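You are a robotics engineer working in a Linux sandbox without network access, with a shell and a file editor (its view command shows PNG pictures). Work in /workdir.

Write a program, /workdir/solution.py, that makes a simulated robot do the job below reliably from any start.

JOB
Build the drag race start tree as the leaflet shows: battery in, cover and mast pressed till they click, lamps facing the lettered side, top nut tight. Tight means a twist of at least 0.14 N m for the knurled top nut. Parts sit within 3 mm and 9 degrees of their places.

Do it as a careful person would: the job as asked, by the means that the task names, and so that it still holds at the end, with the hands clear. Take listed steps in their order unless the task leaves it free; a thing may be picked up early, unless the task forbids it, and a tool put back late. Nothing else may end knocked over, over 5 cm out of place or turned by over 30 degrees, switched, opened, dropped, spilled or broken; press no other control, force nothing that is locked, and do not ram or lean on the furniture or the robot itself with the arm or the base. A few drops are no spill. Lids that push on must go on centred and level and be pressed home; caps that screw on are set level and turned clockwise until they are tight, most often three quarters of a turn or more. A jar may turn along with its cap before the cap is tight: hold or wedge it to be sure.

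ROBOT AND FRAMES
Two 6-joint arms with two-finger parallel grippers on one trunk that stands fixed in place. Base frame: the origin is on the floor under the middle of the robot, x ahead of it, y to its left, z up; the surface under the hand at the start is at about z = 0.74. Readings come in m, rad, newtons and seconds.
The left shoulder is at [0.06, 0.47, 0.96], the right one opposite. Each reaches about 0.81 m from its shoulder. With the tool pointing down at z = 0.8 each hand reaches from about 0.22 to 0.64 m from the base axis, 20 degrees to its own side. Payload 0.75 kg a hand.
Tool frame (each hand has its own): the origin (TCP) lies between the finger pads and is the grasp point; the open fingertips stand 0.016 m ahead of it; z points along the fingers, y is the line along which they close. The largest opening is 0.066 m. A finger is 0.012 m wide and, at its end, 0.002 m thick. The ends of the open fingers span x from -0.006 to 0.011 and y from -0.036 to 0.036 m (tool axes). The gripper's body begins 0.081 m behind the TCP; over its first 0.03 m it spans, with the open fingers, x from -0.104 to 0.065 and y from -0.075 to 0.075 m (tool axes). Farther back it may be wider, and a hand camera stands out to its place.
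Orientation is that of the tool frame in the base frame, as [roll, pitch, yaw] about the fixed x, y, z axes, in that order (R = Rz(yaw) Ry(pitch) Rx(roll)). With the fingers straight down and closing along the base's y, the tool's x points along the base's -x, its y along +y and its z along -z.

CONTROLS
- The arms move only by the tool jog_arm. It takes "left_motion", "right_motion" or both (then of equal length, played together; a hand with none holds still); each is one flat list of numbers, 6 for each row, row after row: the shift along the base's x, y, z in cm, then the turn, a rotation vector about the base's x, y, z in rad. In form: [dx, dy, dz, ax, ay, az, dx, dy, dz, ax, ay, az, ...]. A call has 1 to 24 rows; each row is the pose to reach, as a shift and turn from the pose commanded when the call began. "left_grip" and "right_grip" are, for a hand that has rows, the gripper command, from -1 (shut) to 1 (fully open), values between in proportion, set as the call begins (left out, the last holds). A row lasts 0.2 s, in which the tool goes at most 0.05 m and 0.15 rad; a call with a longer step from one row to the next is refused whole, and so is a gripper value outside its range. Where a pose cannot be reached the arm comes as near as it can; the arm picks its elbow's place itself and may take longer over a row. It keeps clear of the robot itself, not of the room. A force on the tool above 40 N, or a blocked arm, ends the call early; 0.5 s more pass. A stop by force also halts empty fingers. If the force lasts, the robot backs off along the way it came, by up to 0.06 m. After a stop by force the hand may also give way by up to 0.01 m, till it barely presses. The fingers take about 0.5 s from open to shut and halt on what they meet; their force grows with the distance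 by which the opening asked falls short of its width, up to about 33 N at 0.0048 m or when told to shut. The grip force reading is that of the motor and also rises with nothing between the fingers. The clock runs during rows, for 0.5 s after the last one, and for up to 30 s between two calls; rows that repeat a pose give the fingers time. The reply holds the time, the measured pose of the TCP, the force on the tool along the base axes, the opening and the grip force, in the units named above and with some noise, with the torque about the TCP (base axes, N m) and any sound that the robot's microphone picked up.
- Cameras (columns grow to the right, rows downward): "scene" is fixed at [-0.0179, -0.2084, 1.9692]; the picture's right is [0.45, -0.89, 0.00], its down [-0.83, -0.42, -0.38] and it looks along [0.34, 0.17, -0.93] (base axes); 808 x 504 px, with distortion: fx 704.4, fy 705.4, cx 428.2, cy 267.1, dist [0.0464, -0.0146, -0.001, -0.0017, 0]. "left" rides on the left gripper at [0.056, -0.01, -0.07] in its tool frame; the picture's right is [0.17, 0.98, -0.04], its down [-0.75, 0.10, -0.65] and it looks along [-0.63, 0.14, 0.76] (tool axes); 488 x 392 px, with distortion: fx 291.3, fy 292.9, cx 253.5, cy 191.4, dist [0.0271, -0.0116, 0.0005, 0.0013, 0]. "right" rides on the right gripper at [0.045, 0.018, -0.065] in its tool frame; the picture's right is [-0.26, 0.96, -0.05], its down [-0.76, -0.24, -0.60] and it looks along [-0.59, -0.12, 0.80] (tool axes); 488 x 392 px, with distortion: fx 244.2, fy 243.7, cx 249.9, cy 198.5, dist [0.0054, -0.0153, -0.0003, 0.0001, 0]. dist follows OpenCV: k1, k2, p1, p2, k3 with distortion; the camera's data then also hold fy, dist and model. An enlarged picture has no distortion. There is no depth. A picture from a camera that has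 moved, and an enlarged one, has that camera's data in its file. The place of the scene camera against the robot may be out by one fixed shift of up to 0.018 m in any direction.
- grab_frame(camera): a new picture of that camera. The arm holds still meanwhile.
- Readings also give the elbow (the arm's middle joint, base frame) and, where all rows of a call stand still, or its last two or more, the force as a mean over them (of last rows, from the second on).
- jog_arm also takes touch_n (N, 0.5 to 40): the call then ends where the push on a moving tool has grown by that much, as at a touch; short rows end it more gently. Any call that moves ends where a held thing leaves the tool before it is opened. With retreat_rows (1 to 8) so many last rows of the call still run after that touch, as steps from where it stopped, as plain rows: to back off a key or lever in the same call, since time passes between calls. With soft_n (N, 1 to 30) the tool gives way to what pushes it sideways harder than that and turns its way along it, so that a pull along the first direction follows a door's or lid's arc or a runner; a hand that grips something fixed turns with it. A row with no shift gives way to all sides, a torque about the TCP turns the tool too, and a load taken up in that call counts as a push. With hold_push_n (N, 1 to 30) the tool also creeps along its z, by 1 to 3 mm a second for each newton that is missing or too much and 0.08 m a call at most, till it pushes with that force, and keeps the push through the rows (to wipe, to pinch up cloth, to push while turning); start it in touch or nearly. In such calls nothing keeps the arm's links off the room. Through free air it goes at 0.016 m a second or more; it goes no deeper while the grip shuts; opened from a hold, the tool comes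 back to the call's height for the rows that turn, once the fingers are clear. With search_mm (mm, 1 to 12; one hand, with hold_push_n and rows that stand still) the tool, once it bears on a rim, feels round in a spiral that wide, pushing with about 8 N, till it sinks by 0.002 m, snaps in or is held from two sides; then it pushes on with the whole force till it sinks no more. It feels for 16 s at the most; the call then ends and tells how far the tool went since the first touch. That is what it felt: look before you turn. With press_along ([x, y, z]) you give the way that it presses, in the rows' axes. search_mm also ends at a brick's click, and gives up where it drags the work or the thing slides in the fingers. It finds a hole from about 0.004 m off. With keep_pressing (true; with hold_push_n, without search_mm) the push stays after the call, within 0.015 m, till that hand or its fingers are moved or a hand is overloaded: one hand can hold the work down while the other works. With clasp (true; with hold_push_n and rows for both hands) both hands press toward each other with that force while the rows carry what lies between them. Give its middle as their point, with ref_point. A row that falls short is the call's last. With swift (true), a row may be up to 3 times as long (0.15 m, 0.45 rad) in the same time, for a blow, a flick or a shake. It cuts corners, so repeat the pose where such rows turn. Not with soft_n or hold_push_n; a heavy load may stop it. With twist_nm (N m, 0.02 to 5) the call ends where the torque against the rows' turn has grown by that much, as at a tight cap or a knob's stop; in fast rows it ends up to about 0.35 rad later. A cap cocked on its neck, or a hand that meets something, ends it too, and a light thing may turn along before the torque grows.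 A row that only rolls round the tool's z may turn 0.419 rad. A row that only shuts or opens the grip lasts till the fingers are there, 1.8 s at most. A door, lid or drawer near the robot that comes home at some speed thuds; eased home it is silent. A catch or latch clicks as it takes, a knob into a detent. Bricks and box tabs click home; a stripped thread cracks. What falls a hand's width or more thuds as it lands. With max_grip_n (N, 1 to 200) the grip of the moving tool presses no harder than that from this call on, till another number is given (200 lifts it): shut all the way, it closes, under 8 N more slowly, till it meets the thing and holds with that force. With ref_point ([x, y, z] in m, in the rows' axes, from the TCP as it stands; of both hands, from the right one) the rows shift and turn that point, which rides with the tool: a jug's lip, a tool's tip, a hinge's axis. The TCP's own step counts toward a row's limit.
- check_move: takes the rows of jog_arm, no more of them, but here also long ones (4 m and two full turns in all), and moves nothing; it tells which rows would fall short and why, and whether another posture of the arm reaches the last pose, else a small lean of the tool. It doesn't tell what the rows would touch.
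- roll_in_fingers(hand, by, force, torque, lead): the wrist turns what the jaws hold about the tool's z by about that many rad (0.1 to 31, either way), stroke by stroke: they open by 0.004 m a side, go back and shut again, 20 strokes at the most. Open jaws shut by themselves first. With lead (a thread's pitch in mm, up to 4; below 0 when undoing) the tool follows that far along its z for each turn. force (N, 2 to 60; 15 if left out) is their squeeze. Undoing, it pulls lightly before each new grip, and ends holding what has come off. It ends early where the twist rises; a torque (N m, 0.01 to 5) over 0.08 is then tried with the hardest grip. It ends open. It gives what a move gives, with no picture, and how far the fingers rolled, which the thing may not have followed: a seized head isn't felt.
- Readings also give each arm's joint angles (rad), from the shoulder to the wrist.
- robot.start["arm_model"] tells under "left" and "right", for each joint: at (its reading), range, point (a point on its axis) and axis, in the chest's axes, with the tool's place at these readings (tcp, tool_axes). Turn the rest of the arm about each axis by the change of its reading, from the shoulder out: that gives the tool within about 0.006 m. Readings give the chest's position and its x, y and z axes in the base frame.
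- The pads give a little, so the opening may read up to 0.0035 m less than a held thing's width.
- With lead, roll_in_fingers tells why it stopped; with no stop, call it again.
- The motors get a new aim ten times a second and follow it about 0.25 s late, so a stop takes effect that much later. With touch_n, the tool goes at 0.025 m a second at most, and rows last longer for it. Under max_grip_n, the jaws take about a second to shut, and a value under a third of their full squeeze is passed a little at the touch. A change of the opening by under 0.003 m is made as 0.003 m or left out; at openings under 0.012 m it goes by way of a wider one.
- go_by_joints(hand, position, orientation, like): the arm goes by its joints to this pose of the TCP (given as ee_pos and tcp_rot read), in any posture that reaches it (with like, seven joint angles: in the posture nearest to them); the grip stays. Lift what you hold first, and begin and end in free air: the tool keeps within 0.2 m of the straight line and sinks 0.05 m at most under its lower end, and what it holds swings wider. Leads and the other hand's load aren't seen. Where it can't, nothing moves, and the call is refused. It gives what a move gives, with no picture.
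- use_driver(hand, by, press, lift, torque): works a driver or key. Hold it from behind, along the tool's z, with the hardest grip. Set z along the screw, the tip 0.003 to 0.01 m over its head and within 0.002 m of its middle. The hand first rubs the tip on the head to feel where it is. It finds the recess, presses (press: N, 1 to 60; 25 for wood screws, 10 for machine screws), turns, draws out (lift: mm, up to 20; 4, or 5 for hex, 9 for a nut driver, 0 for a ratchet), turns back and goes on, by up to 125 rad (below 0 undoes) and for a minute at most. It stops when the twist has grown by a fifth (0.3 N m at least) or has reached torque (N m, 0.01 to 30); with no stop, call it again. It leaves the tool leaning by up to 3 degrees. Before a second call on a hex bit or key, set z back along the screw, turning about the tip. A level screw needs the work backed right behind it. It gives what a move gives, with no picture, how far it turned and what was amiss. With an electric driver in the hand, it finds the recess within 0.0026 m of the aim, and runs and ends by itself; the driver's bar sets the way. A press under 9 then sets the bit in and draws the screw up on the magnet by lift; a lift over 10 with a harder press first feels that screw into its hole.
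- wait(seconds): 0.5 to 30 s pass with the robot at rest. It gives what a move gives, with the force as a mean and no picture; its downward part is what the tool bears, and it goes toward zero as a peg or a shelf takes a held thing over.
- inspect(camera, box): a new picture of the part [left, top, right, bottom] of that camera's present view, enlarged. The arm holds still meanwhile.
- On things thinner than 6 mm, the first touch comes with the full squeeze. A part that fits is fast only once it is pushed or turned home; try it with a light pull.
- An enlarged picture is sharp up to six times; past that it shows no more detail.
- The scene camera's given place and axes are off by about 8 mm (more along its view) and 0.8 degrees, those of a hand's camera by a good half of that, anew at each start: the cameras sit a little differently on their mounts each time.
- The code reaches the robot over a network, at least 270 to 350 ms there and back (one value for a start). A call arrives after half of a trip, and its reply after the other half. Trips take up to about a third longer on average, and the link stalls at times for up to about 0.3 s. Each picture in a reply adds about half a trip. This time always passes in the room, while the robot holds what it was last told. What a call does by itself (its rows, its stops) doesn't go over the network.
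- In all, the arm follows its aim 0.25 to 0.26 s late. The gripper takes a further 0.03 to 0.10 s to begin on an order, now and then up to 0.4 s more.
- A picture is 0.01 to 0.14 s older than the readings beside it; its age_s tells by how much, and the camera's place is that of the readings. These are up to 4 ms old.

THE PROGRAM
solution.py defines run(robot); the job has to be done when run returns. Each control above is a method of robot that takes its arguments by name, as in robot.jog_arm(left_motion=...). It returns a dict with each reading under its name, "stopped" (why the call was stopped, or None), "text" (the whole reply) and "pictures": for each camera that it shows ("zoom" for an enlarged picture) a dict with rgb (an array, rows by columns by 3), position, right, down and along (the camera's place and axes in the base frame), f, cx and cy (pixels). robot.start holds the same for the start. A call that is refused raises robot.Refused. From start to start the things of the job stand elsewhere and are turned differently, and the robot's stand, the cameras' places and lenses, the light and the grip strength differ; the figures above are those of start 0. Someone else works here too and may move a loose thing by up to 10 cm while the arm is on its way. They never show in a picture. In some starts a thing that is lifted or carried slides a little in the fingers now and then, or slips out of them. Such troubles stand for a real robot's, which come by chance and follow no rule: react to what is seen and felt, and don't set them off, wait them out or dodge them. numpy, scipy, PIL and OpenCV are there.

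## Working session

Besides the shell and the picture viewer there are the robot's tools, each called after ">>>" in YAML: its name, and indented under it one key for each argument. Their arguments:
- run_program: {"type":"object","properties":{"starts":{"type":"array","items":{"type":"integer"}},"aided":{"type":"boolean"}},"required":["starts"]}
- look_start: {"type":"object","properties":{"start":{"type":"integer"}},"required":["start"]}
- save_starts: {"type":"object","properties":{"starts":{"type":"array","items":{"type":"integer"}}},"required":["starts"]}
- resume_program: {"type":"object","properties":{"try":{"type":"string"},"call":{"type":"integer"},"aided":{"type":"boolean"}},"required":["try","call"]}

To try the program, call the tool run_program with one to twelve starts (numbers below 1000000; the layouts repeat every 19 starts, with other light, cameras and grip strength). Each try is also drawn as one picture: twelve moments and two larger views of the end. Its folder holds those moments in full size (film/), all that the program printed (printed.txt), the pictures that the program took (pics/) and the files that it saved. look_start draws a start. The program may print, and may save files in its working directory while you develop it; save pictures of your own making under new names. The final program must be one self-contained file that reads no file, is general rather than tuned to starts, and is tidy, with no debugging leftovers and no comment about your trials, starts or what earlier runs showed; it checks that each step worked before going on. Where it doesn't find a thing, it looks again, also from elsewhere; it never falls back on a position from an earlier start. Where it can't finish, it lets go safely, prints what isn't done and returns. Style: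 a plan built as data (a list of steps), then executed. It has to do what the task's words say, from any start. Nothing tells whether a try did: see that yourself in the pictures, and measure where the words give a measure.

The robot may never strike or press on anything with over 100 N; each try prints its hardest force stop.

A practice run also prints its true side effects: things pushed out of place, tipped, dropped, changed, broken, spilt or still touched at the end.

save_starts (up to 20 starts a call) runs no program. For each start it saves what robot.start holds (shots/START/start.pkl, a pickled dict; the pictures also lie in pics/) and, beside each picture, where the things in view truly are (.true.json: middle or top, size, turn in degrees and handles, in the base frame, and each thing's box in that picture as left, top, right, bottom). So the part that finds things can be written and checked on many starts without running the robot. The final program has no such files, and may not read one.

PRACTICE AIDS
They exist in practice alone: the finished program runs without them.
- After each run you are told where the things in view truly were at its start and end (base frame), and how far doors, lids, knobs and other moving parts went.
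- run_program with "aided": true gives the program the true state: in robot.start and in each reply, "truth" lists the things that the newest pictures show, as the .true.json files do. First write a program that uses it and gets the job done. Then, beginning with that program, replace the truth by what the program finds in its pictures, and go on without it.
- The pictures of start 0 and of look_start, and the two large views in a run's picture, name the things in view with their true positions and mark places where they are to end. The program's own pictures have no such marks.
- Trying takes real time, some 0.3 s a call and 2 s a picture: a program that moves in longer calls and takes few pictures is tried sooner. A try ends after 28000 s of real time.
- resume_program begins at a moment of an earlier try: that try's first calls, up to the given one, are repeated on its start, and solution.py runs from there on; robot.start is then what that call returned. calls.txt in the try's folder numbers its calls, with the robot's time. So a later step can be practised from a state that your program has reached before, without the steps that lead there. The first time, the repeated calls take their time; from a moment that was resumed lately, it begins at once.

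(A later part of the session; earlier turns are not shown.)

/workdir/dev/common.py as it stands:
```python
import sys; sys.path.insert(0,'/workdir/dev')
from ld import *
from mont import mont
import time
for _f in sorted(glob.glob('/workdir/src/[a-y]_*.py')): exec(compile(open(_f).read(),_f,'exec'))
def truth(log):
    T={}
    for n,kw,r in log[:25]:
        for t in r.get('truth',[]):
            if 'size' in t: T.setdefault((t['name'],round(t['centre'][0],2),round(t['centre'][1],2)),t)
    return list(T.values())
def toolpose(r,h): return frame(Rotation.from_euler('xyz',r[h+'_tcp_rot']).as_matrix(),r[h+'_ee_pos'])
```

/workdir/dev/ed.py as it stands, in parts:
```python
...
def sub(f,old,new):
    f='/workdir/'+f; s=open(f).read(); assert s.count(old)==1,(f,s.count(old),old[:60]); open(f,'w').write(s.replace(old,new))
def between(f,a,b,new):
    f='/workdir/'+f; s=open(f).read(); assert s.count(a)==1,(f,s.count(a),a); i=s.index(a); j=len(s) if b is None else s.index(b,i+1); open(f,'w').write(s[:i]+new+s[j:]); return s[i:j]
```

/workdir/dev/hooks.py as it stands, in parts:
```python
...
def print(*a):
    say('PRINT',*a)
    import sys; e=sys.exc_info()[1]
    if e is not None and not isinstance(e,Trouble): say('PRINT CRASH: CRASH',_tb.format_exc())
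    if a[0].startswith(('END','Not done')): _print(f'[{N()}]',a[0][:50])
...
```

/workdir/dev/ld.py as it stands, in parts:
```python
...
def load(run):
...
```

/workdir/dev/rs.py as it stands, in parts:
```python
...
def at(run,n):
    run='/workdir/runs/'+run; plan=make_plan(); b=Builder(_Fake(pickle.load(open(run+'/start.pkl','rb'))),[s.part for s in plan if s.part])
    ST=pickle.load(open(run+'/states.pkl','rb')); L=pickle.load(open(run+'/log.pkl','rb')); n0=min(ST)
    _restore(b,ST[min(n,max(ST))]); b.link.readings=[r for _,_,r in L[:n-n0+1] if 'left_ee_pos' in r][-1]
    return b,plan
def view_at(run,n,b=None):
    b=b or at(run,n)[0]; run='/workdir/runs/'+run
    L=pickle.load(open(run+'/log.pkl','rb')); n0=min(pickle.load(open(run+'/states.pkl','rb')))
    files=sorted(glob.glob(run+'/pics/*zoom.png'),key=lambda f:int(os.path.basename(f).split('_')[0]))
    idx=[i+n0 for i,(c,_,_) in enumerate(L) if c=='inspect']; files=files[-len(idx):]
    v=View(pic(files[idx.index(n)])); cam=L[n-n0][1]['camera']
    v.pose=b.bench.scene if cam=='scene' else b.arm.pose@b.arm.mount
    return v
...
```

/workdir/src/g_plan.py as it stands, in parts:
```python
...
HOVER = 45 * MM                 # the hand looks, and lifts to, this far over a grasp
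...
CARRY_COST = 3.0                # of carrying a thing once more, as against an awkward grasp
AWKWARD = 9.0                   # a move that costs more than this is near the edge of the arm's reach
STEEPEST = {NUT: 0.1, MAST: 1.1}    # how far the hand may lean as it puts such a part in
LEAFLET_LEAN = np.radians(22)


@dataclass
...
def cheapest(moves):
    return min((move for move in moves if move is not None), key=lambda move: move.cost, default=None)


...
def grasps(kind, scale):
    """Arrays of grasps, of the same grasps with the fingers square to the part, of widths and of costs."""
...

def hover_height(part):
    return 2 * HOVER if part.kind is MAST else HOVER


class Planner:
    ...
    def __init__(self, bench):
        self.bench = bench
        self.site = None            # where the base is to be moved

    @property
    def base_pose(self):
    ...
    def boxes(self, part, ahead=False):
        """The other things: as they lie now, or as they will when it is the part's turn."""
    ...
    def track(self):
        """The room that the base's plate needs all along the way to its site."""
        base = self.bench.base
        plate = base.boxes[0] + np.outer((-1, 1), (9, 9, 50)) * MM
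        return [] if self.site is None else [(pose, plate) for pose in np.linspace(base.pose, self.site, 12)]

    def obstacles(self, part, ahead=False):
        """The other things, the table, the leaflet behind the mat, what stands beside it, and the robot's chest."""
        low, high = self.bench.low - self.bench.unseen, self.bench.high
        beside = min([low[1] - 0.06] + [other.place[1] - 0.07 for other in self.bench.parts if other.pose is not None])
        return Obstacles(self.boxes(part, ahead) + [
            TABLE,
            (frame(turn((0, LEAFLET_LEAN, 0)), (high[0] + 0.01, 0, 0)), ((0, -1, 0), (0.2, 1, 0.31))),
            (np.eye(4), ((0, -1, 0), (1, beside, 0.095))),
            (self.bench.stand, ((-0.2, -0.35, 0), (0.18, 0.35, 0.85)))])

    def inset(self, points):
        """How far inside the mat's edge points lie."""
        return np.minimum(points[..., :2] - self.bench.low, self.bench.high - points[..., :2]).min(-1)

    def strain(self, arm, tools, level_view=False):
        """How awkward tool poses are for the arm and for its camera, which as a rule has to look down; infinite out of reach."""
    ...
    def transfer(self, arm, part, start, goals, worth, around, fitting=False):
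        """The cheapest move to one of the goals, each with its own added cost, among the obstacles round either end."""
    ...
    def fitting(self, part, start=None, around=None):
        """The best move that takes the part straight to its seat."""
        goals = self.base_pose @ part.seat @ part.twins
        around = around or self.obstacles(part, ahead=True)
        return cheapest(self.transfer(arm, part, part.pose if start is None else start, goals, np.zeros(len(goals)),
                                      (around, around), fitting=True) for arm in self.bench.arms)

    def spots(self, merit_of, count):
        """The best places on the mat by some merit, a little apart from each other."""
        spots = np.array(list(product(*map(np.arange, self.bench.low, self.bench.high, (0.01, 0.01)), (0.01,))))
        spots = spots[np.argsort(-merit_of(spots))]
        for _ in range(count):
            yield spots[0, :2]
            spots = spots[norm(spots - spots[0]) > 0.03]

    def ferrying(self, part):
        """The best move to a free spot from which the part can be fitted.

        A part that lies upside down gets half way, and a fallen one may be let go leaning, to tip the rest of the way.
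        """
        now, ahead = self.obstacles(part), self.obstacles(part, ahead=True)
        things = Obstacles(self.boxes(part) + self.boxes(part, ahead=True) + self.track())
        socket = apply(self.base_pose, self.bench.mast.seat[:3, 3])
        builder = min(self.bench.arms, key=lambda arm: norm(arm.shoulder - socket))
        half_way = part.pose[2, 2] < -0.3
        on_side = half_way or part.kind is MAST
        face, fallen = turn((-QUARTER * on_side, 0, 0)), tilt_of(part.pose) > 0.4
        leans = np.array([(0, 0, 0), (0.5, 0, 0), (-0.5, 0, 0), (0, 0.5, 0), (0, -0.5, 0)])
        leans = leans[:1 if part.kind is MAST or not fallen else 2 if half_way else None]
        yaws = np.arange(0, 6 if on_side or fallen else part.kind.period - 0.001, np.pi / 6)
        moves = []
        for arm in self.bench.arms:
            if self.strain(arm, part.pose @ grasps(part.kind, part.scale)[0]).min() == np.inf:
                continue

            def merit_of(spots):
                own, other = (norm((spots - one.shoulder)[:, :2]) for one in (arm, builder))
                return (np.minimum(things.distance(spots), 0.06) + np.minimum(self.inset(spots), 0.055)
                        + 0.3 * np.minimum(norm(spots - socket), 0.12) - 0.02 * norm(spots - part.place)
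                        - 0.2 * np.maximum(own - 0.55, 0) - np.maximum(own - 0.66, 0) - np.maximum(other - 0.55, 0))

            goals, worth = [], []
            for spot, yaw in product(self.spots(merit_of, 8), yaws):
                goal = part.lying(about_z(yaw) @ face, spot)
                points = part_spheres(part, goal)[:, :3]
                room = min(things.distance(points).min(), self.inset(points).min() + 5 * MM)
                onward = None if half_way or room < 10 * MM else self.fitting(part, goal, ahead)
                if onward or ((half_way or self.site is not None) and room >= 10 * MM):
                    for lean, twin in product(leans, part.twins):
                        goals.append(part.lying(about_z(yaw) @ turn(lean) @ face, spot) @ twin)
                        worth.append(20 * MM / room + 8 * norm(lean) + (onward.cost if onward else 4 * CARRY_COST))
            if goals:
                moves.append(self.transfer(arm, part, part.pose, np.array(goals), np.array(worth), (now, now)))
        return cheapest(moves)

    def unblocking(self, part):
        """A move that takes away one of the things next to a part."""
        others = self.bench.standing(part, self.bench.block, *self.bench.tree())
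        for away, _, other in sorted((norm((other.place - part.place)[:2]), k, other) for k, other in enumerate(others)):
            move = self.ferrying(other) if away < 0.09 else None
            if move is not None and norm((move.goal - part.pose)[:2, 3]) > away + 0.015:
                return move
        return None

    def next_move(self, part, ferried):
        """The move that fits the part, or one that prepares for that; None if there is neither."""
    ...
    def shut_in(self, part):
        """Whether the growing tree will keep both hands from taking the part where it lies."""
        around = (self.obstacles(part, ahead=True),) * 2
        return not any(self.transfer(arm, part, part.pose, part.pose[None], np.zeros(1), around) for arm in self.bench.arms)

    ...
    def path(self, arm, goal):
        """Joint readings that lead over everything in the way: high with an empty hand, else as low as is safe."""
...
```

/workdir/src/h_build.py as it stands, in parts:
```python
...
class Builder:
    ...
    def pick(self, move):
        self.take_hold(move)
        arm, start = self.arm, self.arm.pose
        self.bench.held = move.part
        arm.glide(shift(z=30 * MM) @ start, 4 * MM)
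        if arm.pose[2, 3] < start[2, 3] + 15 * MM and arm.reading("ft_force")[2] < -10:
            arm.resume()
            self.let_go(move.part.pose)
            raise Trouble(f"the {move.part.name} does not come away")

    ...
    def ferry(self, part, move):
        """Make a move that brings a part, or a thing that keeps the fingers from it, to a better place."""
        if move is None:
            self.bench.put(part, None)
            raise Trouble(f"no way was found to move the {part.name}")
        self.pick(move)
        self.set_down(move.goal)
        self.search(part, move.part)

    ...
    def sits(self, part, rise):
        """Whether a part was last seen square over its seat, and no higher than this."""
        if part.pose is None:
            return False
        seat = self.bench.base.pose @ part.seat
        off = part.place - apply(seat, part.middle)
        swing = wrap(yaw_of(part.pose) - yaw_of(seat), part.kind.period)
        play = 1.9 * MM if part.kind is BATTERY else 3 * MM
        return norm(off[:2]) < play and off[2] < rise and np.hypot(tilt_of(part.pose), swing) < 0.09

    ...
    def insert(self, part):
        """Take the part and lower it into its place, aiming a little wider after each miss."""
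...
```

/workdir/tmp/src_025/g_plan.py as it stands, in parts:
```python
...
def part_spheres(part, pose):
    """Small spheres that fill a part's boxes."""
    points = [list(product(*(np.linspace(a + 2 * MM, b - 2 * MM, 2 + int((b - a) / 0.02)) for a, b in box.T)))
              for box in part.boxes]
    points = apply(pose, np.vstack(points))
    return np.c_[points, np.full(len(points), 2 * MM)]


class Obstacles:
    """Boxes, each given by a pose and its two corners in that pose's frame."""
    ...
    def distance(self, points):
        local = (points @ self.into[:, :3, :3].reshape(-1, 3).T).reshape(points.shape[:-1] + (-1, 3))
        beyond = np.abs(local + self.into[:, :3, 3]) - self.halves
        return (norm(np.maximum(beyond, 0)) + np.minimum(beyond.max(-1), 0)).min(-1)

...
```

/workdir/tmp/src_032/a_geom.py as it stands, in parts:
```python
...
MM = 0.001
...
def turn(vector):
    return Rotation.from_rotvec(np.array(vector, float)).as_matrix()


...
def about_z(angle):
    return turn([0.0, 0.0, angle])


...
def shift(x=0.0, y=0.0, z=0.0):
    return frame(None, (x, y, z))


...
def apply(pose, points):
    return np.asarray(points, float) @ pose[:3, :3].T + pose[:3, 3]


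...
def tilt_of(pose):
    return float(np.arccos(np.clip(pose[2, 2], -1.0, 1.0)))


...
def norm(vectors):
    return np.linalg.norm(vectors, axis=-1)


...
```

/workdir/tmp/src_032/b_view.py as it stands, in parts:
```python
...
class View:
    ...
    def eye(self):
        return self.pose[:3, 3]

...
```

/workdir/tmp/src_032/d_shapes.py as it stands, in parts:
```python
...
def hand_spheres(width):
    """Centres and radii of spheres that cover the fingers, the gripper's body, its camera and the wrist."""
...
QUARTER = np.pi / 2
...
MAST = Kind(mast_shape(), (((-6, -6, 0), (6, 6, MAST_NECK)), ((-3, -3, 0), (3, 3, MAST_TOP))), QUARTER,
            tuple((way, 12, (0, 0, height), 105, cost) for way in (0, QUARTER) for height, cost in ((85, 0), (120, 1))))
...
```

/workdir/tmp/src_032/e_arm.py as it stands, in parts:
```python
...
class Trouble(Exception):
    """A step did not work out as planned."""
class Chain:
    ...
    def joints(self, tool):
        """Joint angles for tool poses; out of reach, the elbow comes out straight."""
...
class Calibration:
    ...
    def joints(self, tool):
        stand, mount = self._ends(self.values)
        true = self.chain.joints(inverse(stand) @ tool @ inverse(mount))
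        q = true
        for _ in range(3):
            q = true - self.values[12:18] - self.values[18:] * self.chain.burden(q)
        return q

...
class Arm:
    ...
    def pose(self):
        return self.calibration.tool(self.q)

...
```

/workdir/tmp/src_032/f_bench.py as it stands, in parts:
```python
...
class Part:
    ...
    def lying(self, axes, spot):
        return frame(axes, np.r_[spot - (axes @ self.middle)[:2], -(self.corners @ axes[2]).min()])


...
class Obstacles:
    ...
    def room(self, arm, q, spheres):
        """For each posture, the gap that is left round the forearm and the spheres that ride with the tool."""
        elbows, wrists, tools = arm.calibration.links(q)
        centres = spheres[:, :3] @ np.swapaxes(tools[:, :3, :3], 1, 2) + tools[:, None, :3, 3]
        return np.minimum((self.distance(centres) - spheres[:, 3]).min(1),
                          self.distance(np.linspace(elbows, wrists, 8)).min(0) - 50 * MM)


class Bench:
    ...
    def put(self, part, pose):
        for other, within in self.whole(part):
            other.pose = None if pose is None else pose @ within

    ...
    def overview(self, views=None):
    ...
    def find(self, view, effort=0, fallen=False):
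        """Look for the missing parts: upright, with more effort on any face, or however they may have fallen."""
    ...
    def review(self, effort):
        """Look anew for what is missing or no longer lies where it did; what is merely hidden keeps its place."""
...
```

View /workdir/runs/033_start266/film.png

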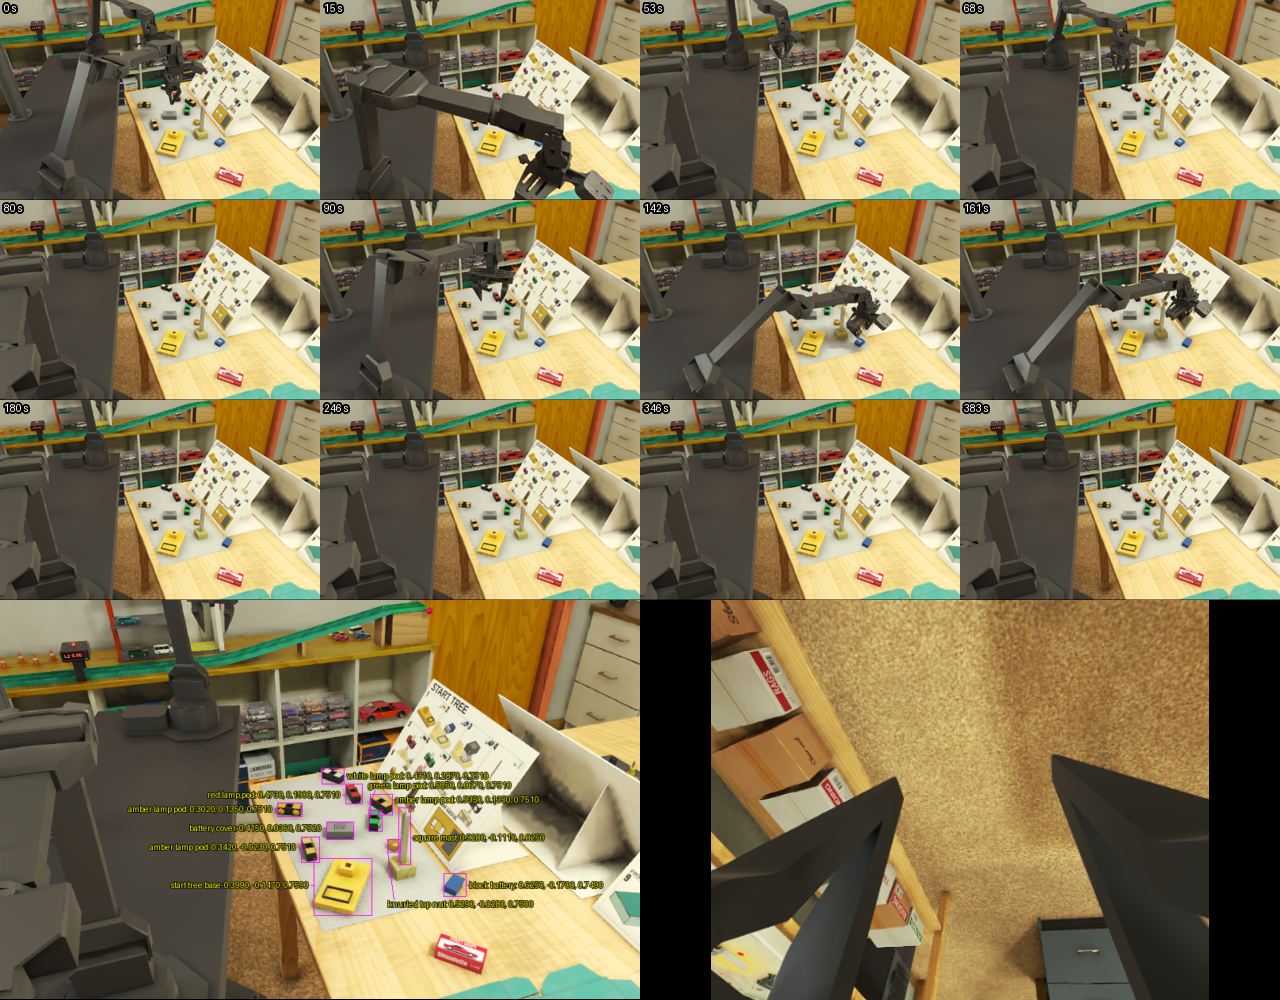

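```bash
cd /workdir; cp -r src tmp/src_033; cat dev/rs.py; cat dev/t45.py; dev/tq 033_start254 60 125 | cut -c1-150; dev/tq 033_start257 140 200 | cut -c1-150
```

```text
# offline: restore the builder's state at a call of a run
exec(open('/workdir/dev/common.py').read()); _src=open('/workdir/dev/hooks.py').read(); exec(_src[:_src.index('class _Rec')]); exec(_src[_src.index('def mmr'):_src.index('def draw')])
class _Fake:
    def __init__(s,st): s.start=st
def at(run,n):
    run='/workdir/runs/'+run; plan=make_plan(); b=Builder(_Fake(pickle.load(open(run+'/start.pkl','rb'))),[s.part for s in plan if s.part])
    ST=pickle.load(open(run+'/states.pkl','rb')); L=pickle.load(open(run+'/log.pkl','rb')); n0=min(ST)
    _restore(b,ST[min(n,max(ST))]); b.link.readings=[r for _,_,r in L[:n-n0+1] if 'left_ee_pos' in r][-1]
    return b,plan
def view_at(run,n,b=None):
    b=b or at(run,n)[0]; run='/workdir/runs/'+run
    L=pickle.load(open(run+'/log.pkl','rb')); n0=min(pickle.load(open(run+'/states.pkl','rb')))
    files=sorted(glob.glob(run+'/pics/*zoom.png'),key=lambda f:int(os.path.basename(f).split('_')[0]))
    idx=[i+n0 for i,(c,_,_) in enumerate(L) if c=='inspect']; files=files[-len(idx):]
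    v=View(pic(files[idx.index(n)])); cam=L[n-n0][1]['camera']
    v.pose=b.bench.scene if cam=='scene' else b.arm.pose@b.arm.mount
    return v
def over(v,items,zoom=1,crop=None):
    im=cv2.resize(v.rgb[:,:,::-1],None,fx=zoom,fy=zoom,interpolation=cv2.INTER_CUBIC)
    for pts,col in zip(items,((255,0,255),(255,255,0),(0,255,0))):
        for p in (v.project(pts[v.shows(pts)])+0.5)*zoom-0.5: cv2.circle(im,tuple(np.round(p*16).astype(int).tolist()),14,col,-1,cv2.LINE_AA,4)
    if crop is not None:
        c=((v.project(items[0].mean(0))+0.5)*zoom).astype(int); im=im[max(c[1]-crop,0):c[1]+crop,max(c[0]-crop,0):c[0]+crop]
    return im
# planner on fallen parts: random faces / places
exec(open('/workdir/dev/rs.py').read())
import re,sys
rng=np.random.default_rng(int(sys.argv[1]))
def desc(m): return None if m is None else '%s %s w%d t%d c%.0f%s'%(m.part.name[:5],m.arm.name[0],m.width*1000/m.part.scale,round(np.degrees(np.pi-tilt_of(m.grasp))),m.cost,'F' if m.fits else '')
ok=tot=0
for s in (221,223,226,230,236,237,238,219)[int(sys.argv[1])%2::2]:
    run='029_start%d'%s; T=open(f'/workdir/runs/{run}/trace.txt').read()
    for key,k in (('lay the battery',2),('press the cover',3),('press the mast',4),('press the mast',4),('slide on lamp pod 2',6),('screw the top',11)):
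        n=int(re.search(r'\[(\d+)\] ===== '+key,T).group(1)); b,plan=at(run,n); B=b.bench; p=B.parts[k]
        rests=p.rests(); face=rng.integers(1,len(rests))
        while True:
            pose=p.lying(about_z(rng.uniform(0,6.28))@rests[face][:3,:3],p.place[:2]+rng.normal(0,0.08 if k==4 else 0.02,2))
            if B._ground(p).distance(apply(pose,p.skin)+(0,0,0.002)).min()>0.001 and b.planner.inset(apply(pose,p.skin)).min()>-0.01: break
        p.pose=pose; t=time.time(); seq=[]
        for ferried in range(5):
            m=b.planner.next_move(p,ferried); seq.append(desc(m))
            if m is None or m.fits: break
            m.part.pose=m.goal
        good=m is not None and m.fits; ok+=good; tot+=1
        print(s,p.name,face,'OK ' if good else 'BAD',seq,'%.0fs'%(time.time()-t),np.round(apply(pose,p.middle)[:2],2),flush=True)
print(ok,tot)
[61] home_in 1 calls [-0. 1.2 0.9 0.2 0.1 0.1]
[66] learn [-0.6 -0.1 -0.2 0. 0.1 -0.] unc 0.8
[66] refit battery True 0.91/219 [-1. 0.3 -0. -0. -0. -0.2]
[66] SEARCH
[66] PICK battery right w26 tilt0 cost1.3
[73] learn [-0.8 1.4 -0.1 -0.1 0.1 0.1] unc 3.8
[73] refit battery True 0.83/233 [-0. 0.1 -0. -0. -0. -0.2]
[76] home_in 2 calls [0.7 -0.5 0.6 -0.1 -0.3 0.1]
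[78] gripped w 25.2 32.9
[81] learn [1.5 0.8 -0.1 0. 0.2 -0.] unc 1.2
[82] held battery 0.82/375 0.81/376 [-0.3 -0.3 0.3 0.2 0.1 0.2]
[82] refit base True 0.93/484 [-0. 0.1 0. 0. 0. -0.1]
[82] mouth 0.96/411 [0. 0. 0.1]
[86] home_in 3 calls [0.3 -0.3 -0.2 -0.3 0.2 -0.]
[87] lower [-0.4 0.5 1.6 -0.1 0.1 0.1] F [0.2 -0.1 7.9] w 25.2
[88] WIGGLE [-0. 0.4 1.1 0. 0.2 -0.2] F [1.7 2.1 5.4] w 25.2
[89] lower [-0.2 0.1 0.1 -0.1 0.2 -0.2] F [-0.8 -1.6 8.2] w 25.2
[90] press 6 [-0.7 -0.1 -0.4 -0. 0.3 -0.2] F [1.3 2. 8.2] w 25.2
[94] learn [-0.8 -0.2 -0.2 0. 0.1 0.1] unc 0.8
[95] refit base True 0.82/453 [0.1 0.2 0. 0. 0. 0.1]
[95] SEAT battery 0.74/460 [0.4 -0.9 3. 2.4 -2. -0.7]
[95] PRINT lay the battery in its bay: the battery does not sit in its place
[98] SEARCH
[98] PICK battery right w26 tilt0 cost1.3
[102] learn [0.1 -0.6 -0.4 0.1 0.1 0.1] unc 1.3
[102] refit battery True 0.64/225 0.64/225 [-1.4 0.9 -0. 0. 0. 1.]
[106] home_in 3 calls [-0.6 0.1 -0.1 0. 0.1 0.3]
[108] gripped w 25.2 33.1
[111] learn [-0.1 0.1 0.3 0.1 -0.1 0.] unc 0.9
[112] held battery 0.83/363 0.84/363 [0.2 -0.7 3.5 1.4 2.9 0.]
[112] refit base True 0.81/676 [-2.2 -1.6 -0. -0. 0. 1.6]
[112] mouth 0.84/425 [0. 0. -0.1]
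[118] home_in 5 calls [-0.4 -0.1 0.3 0.1 0. -0.]
[119] lower [0.1 0.4 1. 0.2 -0.1 -0.1] F [-1.8 -1.1 7.] w 25.2
[120] lower [0.3 0.9 0.1 0.3 -0.2 -0.1] F [-2.7 -3. 9.1] w 25.2
[121] press 6 [-0.2 0.7 -0.4 0.4 -0.1 -0.1] F [3.8 3.2 10.3] w 25.2
[125] learn [0.1 -0.5 -0.7 -0.1 0.1 -0.1] unc 0.6
[141] home_in 2 calls [-0.7 -0.3 -0.3 -0.1 0. 0.3]
[143] gripped w 26.5 33.6
[146] learn [-0.4 -0.7 -1.7 -0.1 0.3 0.1] unc 0.6
[147] held battery 0.85/344 0.85/344 [0.3 -0.2 -0.2 -1.1 -0.2 0.1]
[147] refit base True 0.55/701 [0.3 0.2 -0. -0. 0. 0.]
[147] mouth 0.56/438 [-0.1 0.2 0.1]
[157] home_in 9 calls [0.3 0.3 -0.5 -0. -0.2 0.1]
[158] lower [0.9 1.1 2.3 0.1 -0.3 -0.1] F [0.2 -0.9 4.3] w 26.5
[159] WIGGLE [-0.5 0.9 2.8 0. 0.1 0.1] F [-8.1 -6.7 5.6] w 26.5
[160] WIGGLE [-0.5 -5.2 -1.2 -0.5 0.8 -0.2] F [-2.7 -2. 4.7] w 26.5
[161] lower [-0.1 -5. -1.2 -0.4 0.7 -0.3] F [-2. -3.3 4.8] w 26.5
[162] press 6 [-0.7 -5. -1.7 -0.4 0.9 -0.3] F [-3.5 -1.4 8.6] w 26.5
[166] learn [0.4 0.5 1.7 0.2 -0.2 -0.1] unc 0.6
[167] refit base True 0.74/410 [-0.2 -0.4 -0. 0. -0. -0.]
[167] SEAT battery 0.76/415 [0.8 -2.6 0.6 2.2 0.4 0.]
[167] PRINT lay the battery in its bay: the battery does not sit in its place
[170] SEARCH
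[170] PICK battery right w26 tilt15 cost4.8
[172] learn [0.5 0.7 0.2 0.1 0. -0.] unc 0.5
[172] refit battery True 0.73/207 [0.1 0. -0. -0. -0. -0.1]
[174] home_in 1 calls [-0.5 0.6 1.1 0.1 -0.1 0.2]
[176] gripped w 26.5 33.3
[179] learn [-0.2 -0.4 -0.2 -0.1 -0.1 0.1] unc 0.4
[180] held battery 0.85/340 0.85/342 [0.2 -0.4 0.1 -0. -1.3 -0.3]
[180] refit base True 0.86/595 [-2.6 -3.2 -0. -0. -0. -1.5]
[180] mouth 0.86/337 [-0.1 -0. -0.]
[188] home_in 7 calls [0.1 0.3 -0.4 0.1 0.2 0.2]
[189] lower [0.6 0.8 3. 0.2 0.1 0.] F [0.4 -1.1 5.1] w 26.5
[190] WIGGLE [-1.1 0.6 0.5 0.1 0.4 -0.1] F [-6.2 -4.6 4.8] w 26.5
[191] lower [-1.1 0.6 0.5 0.1 0.4 -0.1] F [-6. -4.9 6.1] w 26.5
[192] press 6 [-1. 0.2 0. 0.2 0.4 -0.2] F [-1.3 -0.4 7.1] w 26.5
[196] learn [0.3 -0.3 -0.2 0.1 -0. -0.1] unc 0.4
[197] refit base True 0.84/420 [-0.1 -0. -0. 0. 0. 0.1]
[197] SEAT battery 0.76/445 [-0.4 0.6 0.1 0.5 0.7 -0.1]
[197] ===== press the cover on till it clicks t=506
[197] SEARCH
[197] PICK cover right w39 tilt0 cost3.0
```

View /workdir/runs/033_start266/dbg_0060_find.jpg

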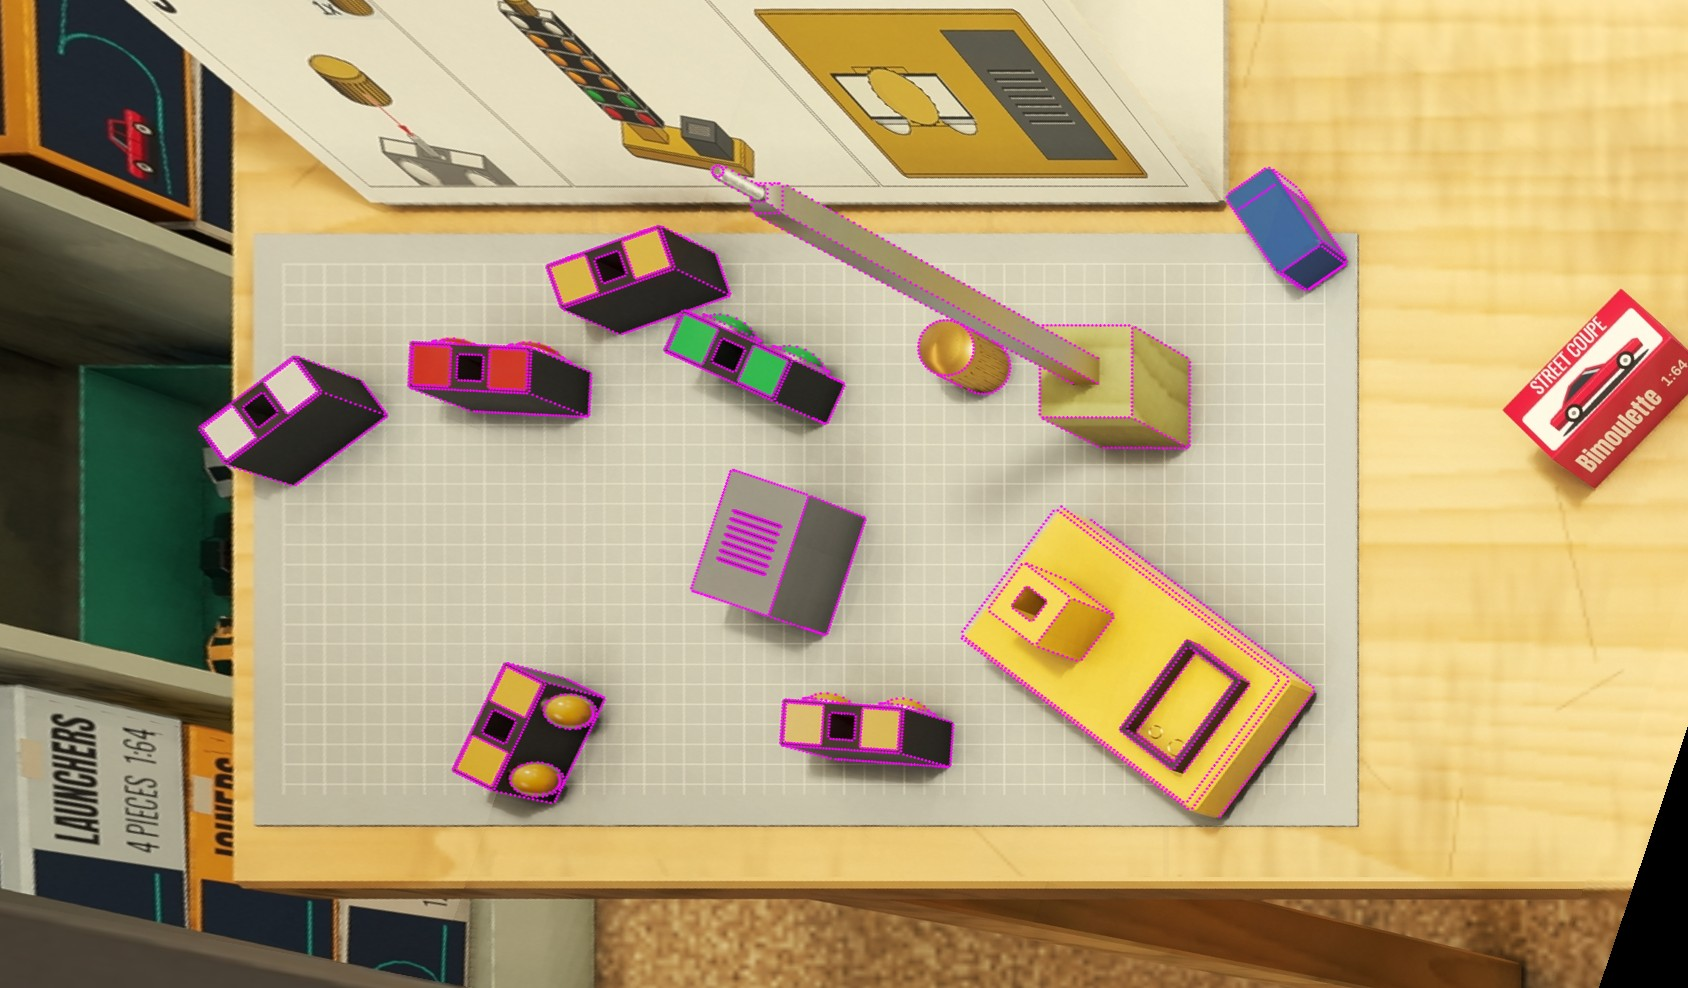

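```bash
cd /workdir && cat > dev/t48.py <<'EOF'
exec(open('/workdir/dev/rs.py').read())
b,plan=at('033_start266',60); B=b.bench; P=b.planner; p=B.parts[2]
if p.pose is None:
    vs=[view_at('033_start266',n,b) for n in range(54,61)]
    v=B.overview(vs); B.find(v,1,fallen=True)
print(p.pose, B.low,B.high)
pickle.dump(p.pose,open('/workdir/tmp/bat266.pkl','wb'))
picks,holds,widths,costs=grasps(p.kind,p.scale); arm=b.arms[1]; ob=P.obstacles(p)
above=np.array([shift(z=r) for r in (0,HOVER)])
st=P.strain(arm,above[:,None]@p.pose@picks,True)
for k in np.argsort(st.max(0))[:25]:
    q=arm.calibration.joints(above@p.pose@picks[k])
    print(k,'w%d'%(widths[k]*1000),st[:,k],'tilt %d'%np.degrees(np.pi-tilt_of(p.pose@picks[k])),'elb',q[:,2],'room',ob.room(arm,q,hand_spheres(widths[k]+0.008))*1000)
print(P.shut_in(p))
EOF
OMP_NUM_THREADS=1 python3 dev/t48.py
```

```text
None [ 0.3  -0.31] [0.59 0.23]Traceback (most recent call last):
  File "/workdir/dev/t48.py", line 10, in <module>
    st=P.strain(arm,above[:,None]@p.pose@picks,True)
                    ~~~~~~~~~~~~~^~~~~~~
ValueError: matmul: Input operand 1 does not have enough dimensions (has 0, gufunc core with signature (n?,k),(k,m?)->(n?,m?) requires 1)
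```

```bash
cd /workdir && sed -n 45,64p runs/033_start266/calls.txt | cut -c1-140; cat dev/t46.py | head -30
```

```text
45 157.0 s jog_arm
46 159.4 s jog_arm
47 160.7 s jog_arm
48 162.1 s jog_arm
49 163.6 s jog_arm
50 166.4 s jog_arm
51 170.7 s jog_arm
52 175.0 s jog_arm
53 179.1 s jog_arm
54 179.4 s inspect
55 180.0 s inspect
56 180.4 s inspect
57 180.9 s inspect
58 181.4 s inspect
59 181.9 s inspect
60 182.4 s inspect
61 212.9 s inspect
62 213.4 s inspect
63 213.9 s inspect
64 214.3 s inspect
# replay refit: run n name ...
exec(open('/workdir/dev/rs.py').read())
ims=[]
for a in sys.argv[2:]:
    run,n=a.split(':'); n=int(n); b,_=at(run,n-1); B=b.bench; p=[p for p in B.parts if p.name==sys.argv[1]][0]
    b2,_=at(run,n); b.arm.calibration=b2.arm.calibration; v=view_at(run,n,b); v.cache['grey']=grey_of(v,B.bare[v.shows(B.bare)])
    t=time.time(); ok=B.refit(b.arm,p,[v])
    if ok:
        f=fit(B.sights(b.arm,[v],p),p.shape,p.pose,ON_TABLE); print(a,'%.2f/%d'%(f.share,f.count),p.pose[2,:3].round(2),'%.0fs'%(time.time()-t))
        ims.append(cv2.resize(over(v,[apply(p.pose,p.shape.seen(v.eye,p.pose)[:,:3])],crop=120),(240,240)))
    else: print(a,'lost'); ims.append(cv2.resize(v.rgb[:,:,::-1],(240,240)))
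cv2.imwrite('tmp/b.png',np.hstack(ims))
```

```bash
cd /workdir && python3 - <<'EOF'
s=open('dev/t48.py').read()
s=s.replace("v=B.overview(vs); B.find(v,1,fallen=True)","B.first_views=[view_at('033_start266',n,b) for n,(c,kw,_) in enumerate(pickle.load(open('/workdir/runs/033_start266/log.pkl','rb'))[:12]) if c=='inspect']; B._scene_views=lambda pts:vs; B.review(1)")
open('dev/t48.py','w').write(s)
EOF
OMP_NUM_THREADS=1 python3 dev/t48.py
```

```text
[[ 0.57 -0.82 -0.    0.59]
 [-0.82 -0.57 -0.   -0.29]
 [ 0.    0.   -1.    0.02]
 [ 0.    0.    0.    1.  ]] [ 0.3  -0.31] [0.59 0.23]
139 w26 [3.68 3.46] tilt 14 elb [0.54 0.52] room [-1.46 15.4 ]
6 w26 [3.76 3.32] tilt 14 elb [0.57 0.55] room [-2.64 15.62]
291 w49 [3.77 3.44] tilt 18 elb [0.61 0.59] room [-10.08   6.78]
143 w26 [3.79 3.6 ] tilt 18 elb [0.67 0.66] room [0.93 1.34]
12 w26 [3.82 3.35] tilt 29 elb [0.98 0.98] room [-34.54   5.38]
8 w26 [3.9  3.81] tilt 18 elb [0.7  0.68] room [0.85 0.85]
160 w49 [3.94 3.65] tilt 18 elb [0.59 0.58] room [-29.05 -23.76]
16 w26 [4.57 4.06] tilt 31 elb [0.84 0.84] room [-43.06   1.94]
133 w26 [5.04 4.83] tilt 29 elb [0.97 0.97] room [-17.96   7.05]
14 w26 [5.1  5.09] tilt 31 elb [1.07 1.07] room [-11.16   3.36]
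166 w49 [5.18 4.87] tilt 31 elb [0.7 0.7] room [-34.54 -33.17]
137 w26 [5.36 5.24] tilt 31 elb [1.05 1.06] room [-6.38  4.78]
135 w26 [5.84 5.57] tilt 31 elb [0.82 0.82] room [-30.56  -6.18]
22 w26 [6.29 5.8 ] tilt 46 elb [1.09 1.11] room [-64.09 -37.9 ]
285 w49 [6.38 6.07] tilt 31 elb [0.71 0.71] room [-18.08  -7.76]
18 w26 [6.97 5.89] tilt 44 elb [1.22 1.24] room [-42.95 -35.09]
172 w49 [7.61 7.26] tilt 46 elb [0.72 0.75] room [-34.93 -34.2 ]
129 w26 [9.33 9.21] tilt 46 elb [1.08 1.1 ] room [-49.82 -20.01]
127 w26 [9.93 9.21] tilt 44 elb [1.21 1.23] room [-38.85 -10.15]
279 w49 [10.54 10.3 ] tilt 46 elb [0.74 0.77] room [-37.67 -31.93]
28 w26 [12.79 11.62] tilt 60 elb [1.22 1.27] room [-55.89 -65.92]
24 w26 [15.72 14.33] tilt 59 elb [1.35 1.39] room [-45.81 -45.14]
123 w26 [17.04 16.01] tilt 60 elb [1.21 1.26] room [-56.8  -30.83]
121 w26 [20.09 18.89] tilt 59 elb [1.34 1.38] room [-46.71 -20.58]
26 w26 [21.63 21.07] tilt 60 elb [1.41 1.46] room [-31.5  -21.44]
True
```

```bash
cd /workdir && python3 - <<'EOF'
import sys; sys.path.insert(0,'dev')
from ed import *
sub('src/g_plan.py','''        self.site = None            # where the base is to be moved
''','''        self.site = None            # where the base is to be moved
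        self.leeway = 0.0           # how much farther than usual the hand may go beyond the mat
''')
sub('src/g_plan.py','''(high[0] + 0.01, 0, 0)), ((0, -1, 0), (0.2, 1, 0.31))),
            (np.eye(4), ((0, -1, 0), (1, beside, 0.095))),''','''(high[0] + 0.01 + self.leeway, 0, 0)), ((0, -1, 0), (0.2, 1, 0.31))),
            (np.eye(4), ((0, -1, 0), (1, beside - self.leeway, 0.095 - self.leeway))),''')
between('src/g_plan.py','    def ferrying(self, part):','        moves = []\n','''    def ferrying(self, part):
        """The best move to a free spot from which the part can be fitted.

        A part that lies upside down gets half way, and a fallen one may be let go leaning, to tip the rest of the way.
        One that cannot be turned from where it lies is brought into the open as it is.
        """
        on_side = turn((-QUARTER, 0, 0))
        if part.kind is MAST or tilt_of(part.pose) < 0.4:
            return self.laying(part, on_side if part.kind is MAST else np.eye(3), LEANS[:1], True)
        turning = self.laying(part, on_side, LEANS[:2]) if part.pose[2, 2] < -0.3 else self.laying(part, np.eye(3), LEANS, True)
        return turning or self.laying(part, part.pose[:3, :3], LEANS[:1])

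    def laying(self, part, face, leans, ready=False):
        """The best move that lays the part on a face at a free spot; if so asked, ready to be fitted from there."""
        now, ahead = self.obstacles(part), self.obstacles(part, ahead=True)
        things = Obstacles(self.boxes(part) + self.boxes(part, ahead=True) + self.track())
        socket = apply(self.base_pose, self.bench.mast.seat[:3, 3])
        builder = min(self.bench.arms, key=lambda arm: norm(arm.shoulder - socket))
        yaws = np.arange(0, 6 if part.kind is MAST or tilt_of(part.pose) > 0.4 else part.kind.period - 0.001, np.pi / 6)
''')
sub('src/g_plan.py','''                onward = None if half_way or room < 10 * MM else self.fitting(part, goal, ahead)
                if onward or ((half_way or self.site is not None) and room >= 10 * MM):
''','''                onward = self.fitting(part, goal, ahead) if ready and room >= 10 * MM else None
                if onward or ((not ready or self.site is not None) and room >= 10 * MM):
''')
sub('src/g_plan.py','''LEAFLET_LEAN = np.radians(22)
''','''LEAFLET_LEAN = np.radians(22)
LEANS = np.array([(0, 0, 0), (0.5, 0, 0), (-0.5, 0, 0), (0, 0.5, 0), (0, -0.5, 0)])     # with which a part may be let go
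''')
sub('src/h_build.py','''            self.bench.put(part, None)
            raise Trouble(f"no way was found to move the {part.name}")
        self.pick(move)
''','''            self.bench.put(part, None)
            self.planner.leeway = min(self.planner.leeway + 4 * MM, 12 * MM)
            raise Trouble(f"no way was found to move the {part.name}")
        self.pick(move)
''')
sub('src/h_build.py','''        self.bench.held = move.part
        arm.glide''','''        self.bench.held, self.planner.leeway = move.part, 0.0
        arm.glide''')
sub('src/h_build.py','play = 1.9 * MM','play = 1.6 * MM')
EOF
cat > dev/t49.py <<'EOF'
exec(open('/workdir/dev/rs.py').read())
def desc(m): return None if m is None else '%s %s w%d t%d c%.0f%s'%(m.part.name[:5],m.arm.name[0],m.width*1000/m.part.scale,round(np.degrees(np.pi-tilt_of(m.part.pose@m.grasp))),m.cost,'F' if m.fits else '')
b,plan=at('033_start266',60); B=b.bench; P=b.planner; p=B.parts[2]; p.pose=pickle.load(open('/workdir/tmp/bat266.pkl','rb'))
for i in range(8):
    t=time.time(); m=P.next_move(p,i); print(P.leeway,desc(m),'%.0fs'%(time.time()-t), None if m is None else m.goal[:3,3])
    if m is None: P.leeway=min(P.leeway+.004,.012); continue
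    P.leeway=0
    if m.fits: break
    m.part.pose=m.goal
EOF
cat dev/common.py | head; OMP_NUM_THREADS=1 python3 dev/t49.py
```

```text
import sys; sys.path.insert(0,'/workdir/dev')
from ld import *
from mont import mont
import time
for _f in sorted(glob.glob('/workdir/src/[a-y]_*.py')): exec(compile(open(_f).read(),_f,'exec'))
def truth(log):
    T={}
    for n,kw,r in log[:25]:
        for t in r.get('truth',[]):
            if 'size' in t: T.setdefault((t['name'],round(t['centre'][0],2),round(t['centre'][1],2)),t)
0.0 None 0s None
0.004 batte r w26 t15 c20 0s [ 0.46 -0.28  0.02]
0 batte r w26 t0 c14 0s [ 0.46 -0.28  0.02]
0 batte r w26 t0 c14 0s [ 0.46 -0.28  0.02]
0 batte r w26 t0 c14 0s [ 0.46 -0.28  0.02]
0 batte r w26 t0 c14 0s [ 0.46 -0.28  0.02]
0 batte r w26 t0 c14 0s [ 0.46 -0.28  0.02]
0 batte r w26 t0 c14 0s [ 0.46 -0.28  0.02]
```

```bash
cd /workdir && python3 - <<'EOF'
import sys; sys.path.insert(0,'dev')
from ed import *
between('src/g_plan.py','    def ferrying(self, part):','    def unblocking(self','''    def turning(self, part, start, face, around):
        """The best move that turns a part onto a face where it lies."""
        spot = apply(start, part.middle)[:2]
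        goals, worth = map(np.array, zip(*(one for yaw in YAWS for one in releases(part, start, face, yaw, spot))))
        return cheapest(self.transfer(arm, part, start, goals, worth, (around, around)) for arm in self.bench.arms)

    def laying(self, part, face, next_face=None):
        """The best move that lays a part on a face at a free spot, from where it is turned once more or fitted."""
        now, ahead = self.obstacles(part), self.obstacles(part, ahead=True)
        things = Obstacles(self.boxes(part) + self.boxes(part, ahead=True) + self.track())
        socket = apply(self.base_pose, self.bench.mast.seat[:3, 3])
        builder = min(self.bench.arms, key=lambda arm: norm(arm.shoulder - socket))
        yaws = YAWS if face is ON_SIDE or tilt_of(part.pose) > 0.4 else YAWS[YAWS < part.kind.period - 0.001]
        moves = []
        for arm in self.bench.arms:
            if self.strain(arm, part.pose @ grasps(part.kind, part.scale)[0]).min() == np.inf:
                continue

            def merit_of(spots):
                own, other = (norm((spots - one.shoulder)[:, :2]) for one in (arm, builder))
                return (np.minimum(things.distance(spots), 0.06) + np.minimum(self.inset(spots), 0.055)
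                        + 0.3 * np.minimum(norm(spots - socket), 0.12) - 0.02 * norm(spots - part.place)
                        - 0.2 * np.maximum(own - 0.55, 0) - np.maximum(own - 0.66, 0) - np.maximum(other - 0.55, 0))

            choices = []
            for spot, yaw in product(self.spots(merit_of, 8), yaws):
                goal = part.lying(about_z(yaw) @ face, spot)
                points = part_spheres(part, goal)[:, :3]
                room = min(things.distance(points).min(), self.inset(points).min() + 5 * MM)
                if room < 10 * MM:
                    continue
                onward = self.fitting(part, goal, ahead) if next_face is None else self.turning(part, goal, next_face, now)
                if onward or next_face is not None or self.site is not None:
                    worth = 20 * MM / room + (onward.cost if onward else 4 * CARRY_COST if next_face is None else 4 * AWKWARD)
                    choices += [(pose, worth + cost) for pose, cost in releases(part, part.pose, face, yaw, spot)]
            if choices:
                moves.append(self.transfer(arm, part, part.pose, *map(np.array, zip(*choices)), (now, now)))
        return cheapest(moves)

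    def ferrying(self, part):
        """The best move toward a free spot from which the part can be fitted.

        A part that lies upside down gets half way. One that cannot be turned from where it lies is brought out as it is.
        """
        faces = [ON_SIDE] if part.kind is MAST else [ON_SIDE, ON_FOOT] if part.pose[2, 2] < -0.3 else [ON_FOOT]
        move = self.laying(part, *faces)
        if move is None and part.kind is not MAST and tilt_of(part.pose) > 0.4:
            return self.laying(part, part.pose[:3, :3], faces[0])
        return move

''')
sub('src/g_plan.py','''LEANS = np.array([(0, 0, 0), (0.5, 0, 0), (-0.5, 0, 0), (0, 0.5, 0), (0, -0.5, 0)])     # with which a part may be let go
''','''ON_FOOT, ON_SIDE = np.eye(3), turn((-QUARTER, 0, 0))
YAWS = np.arange(12) * np.pi / 6
''')
sub('src/g_plan.py','''def hover_height(part):''','''def releases(part, start, face, yaw, spot):
    """Poses and costs for letting a part go on a face. One that is turned over may still lean, to tip the rest of the way."""
    leans = np.array([(0, 0, 0), (0.5, 0, 0), (-0.5, 0, 0), (0, 0.5, 0), (0, -0.5, 0)])
    leans = leans[:1 if part.kind is MAST or face[2] @ start[2, :3] > np.cos(0.4) else 2 if face is ON_SIDE else None]
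    return [(part.lying(about_z(yaw) @ turn(lean) @ face, spot) @ twin, 8 * norm(lean)) for lean in leans for twin in part.twins]


def hover_height(part):''')
EOF
export OMP_NUM_THREADS=1; python3 dev/t49.py; (timeout 550 python3 dev/t45.py 0 > tmp/f0.txt &  timeout 550 python3 dev/t45.py 1 > tmp/f1.txt; wait); cat tmp/f0.txt tmp/f1.txt | cut -c1-170
```

```text
0.0 None 16s None
0.004 batte r w26 t15 c32 16s [ 0.39 -0.1   0.02]
0 batte l w26 t30 c31 20s [0.35 0.01 0.02]
0 batte r w26 t30 c15 1s [ 0.45 -0.28  0.01]
0 batte r w26 t1 c7 1s [ 0.45 -0.28  0.01]
0 batte r w26 t1 c7 1s [ 0.45 -0.28  0.01]
0 batte r w26 t1 c7 1s [ 0.45 -0.28  0.01]
0 batte r w26 t1 c7 1s [ 0.45 -0.28  0.01]
Still running in the background as job /tmp/bash_jobs.1000/49b34c309d70 (pid 13108).
```

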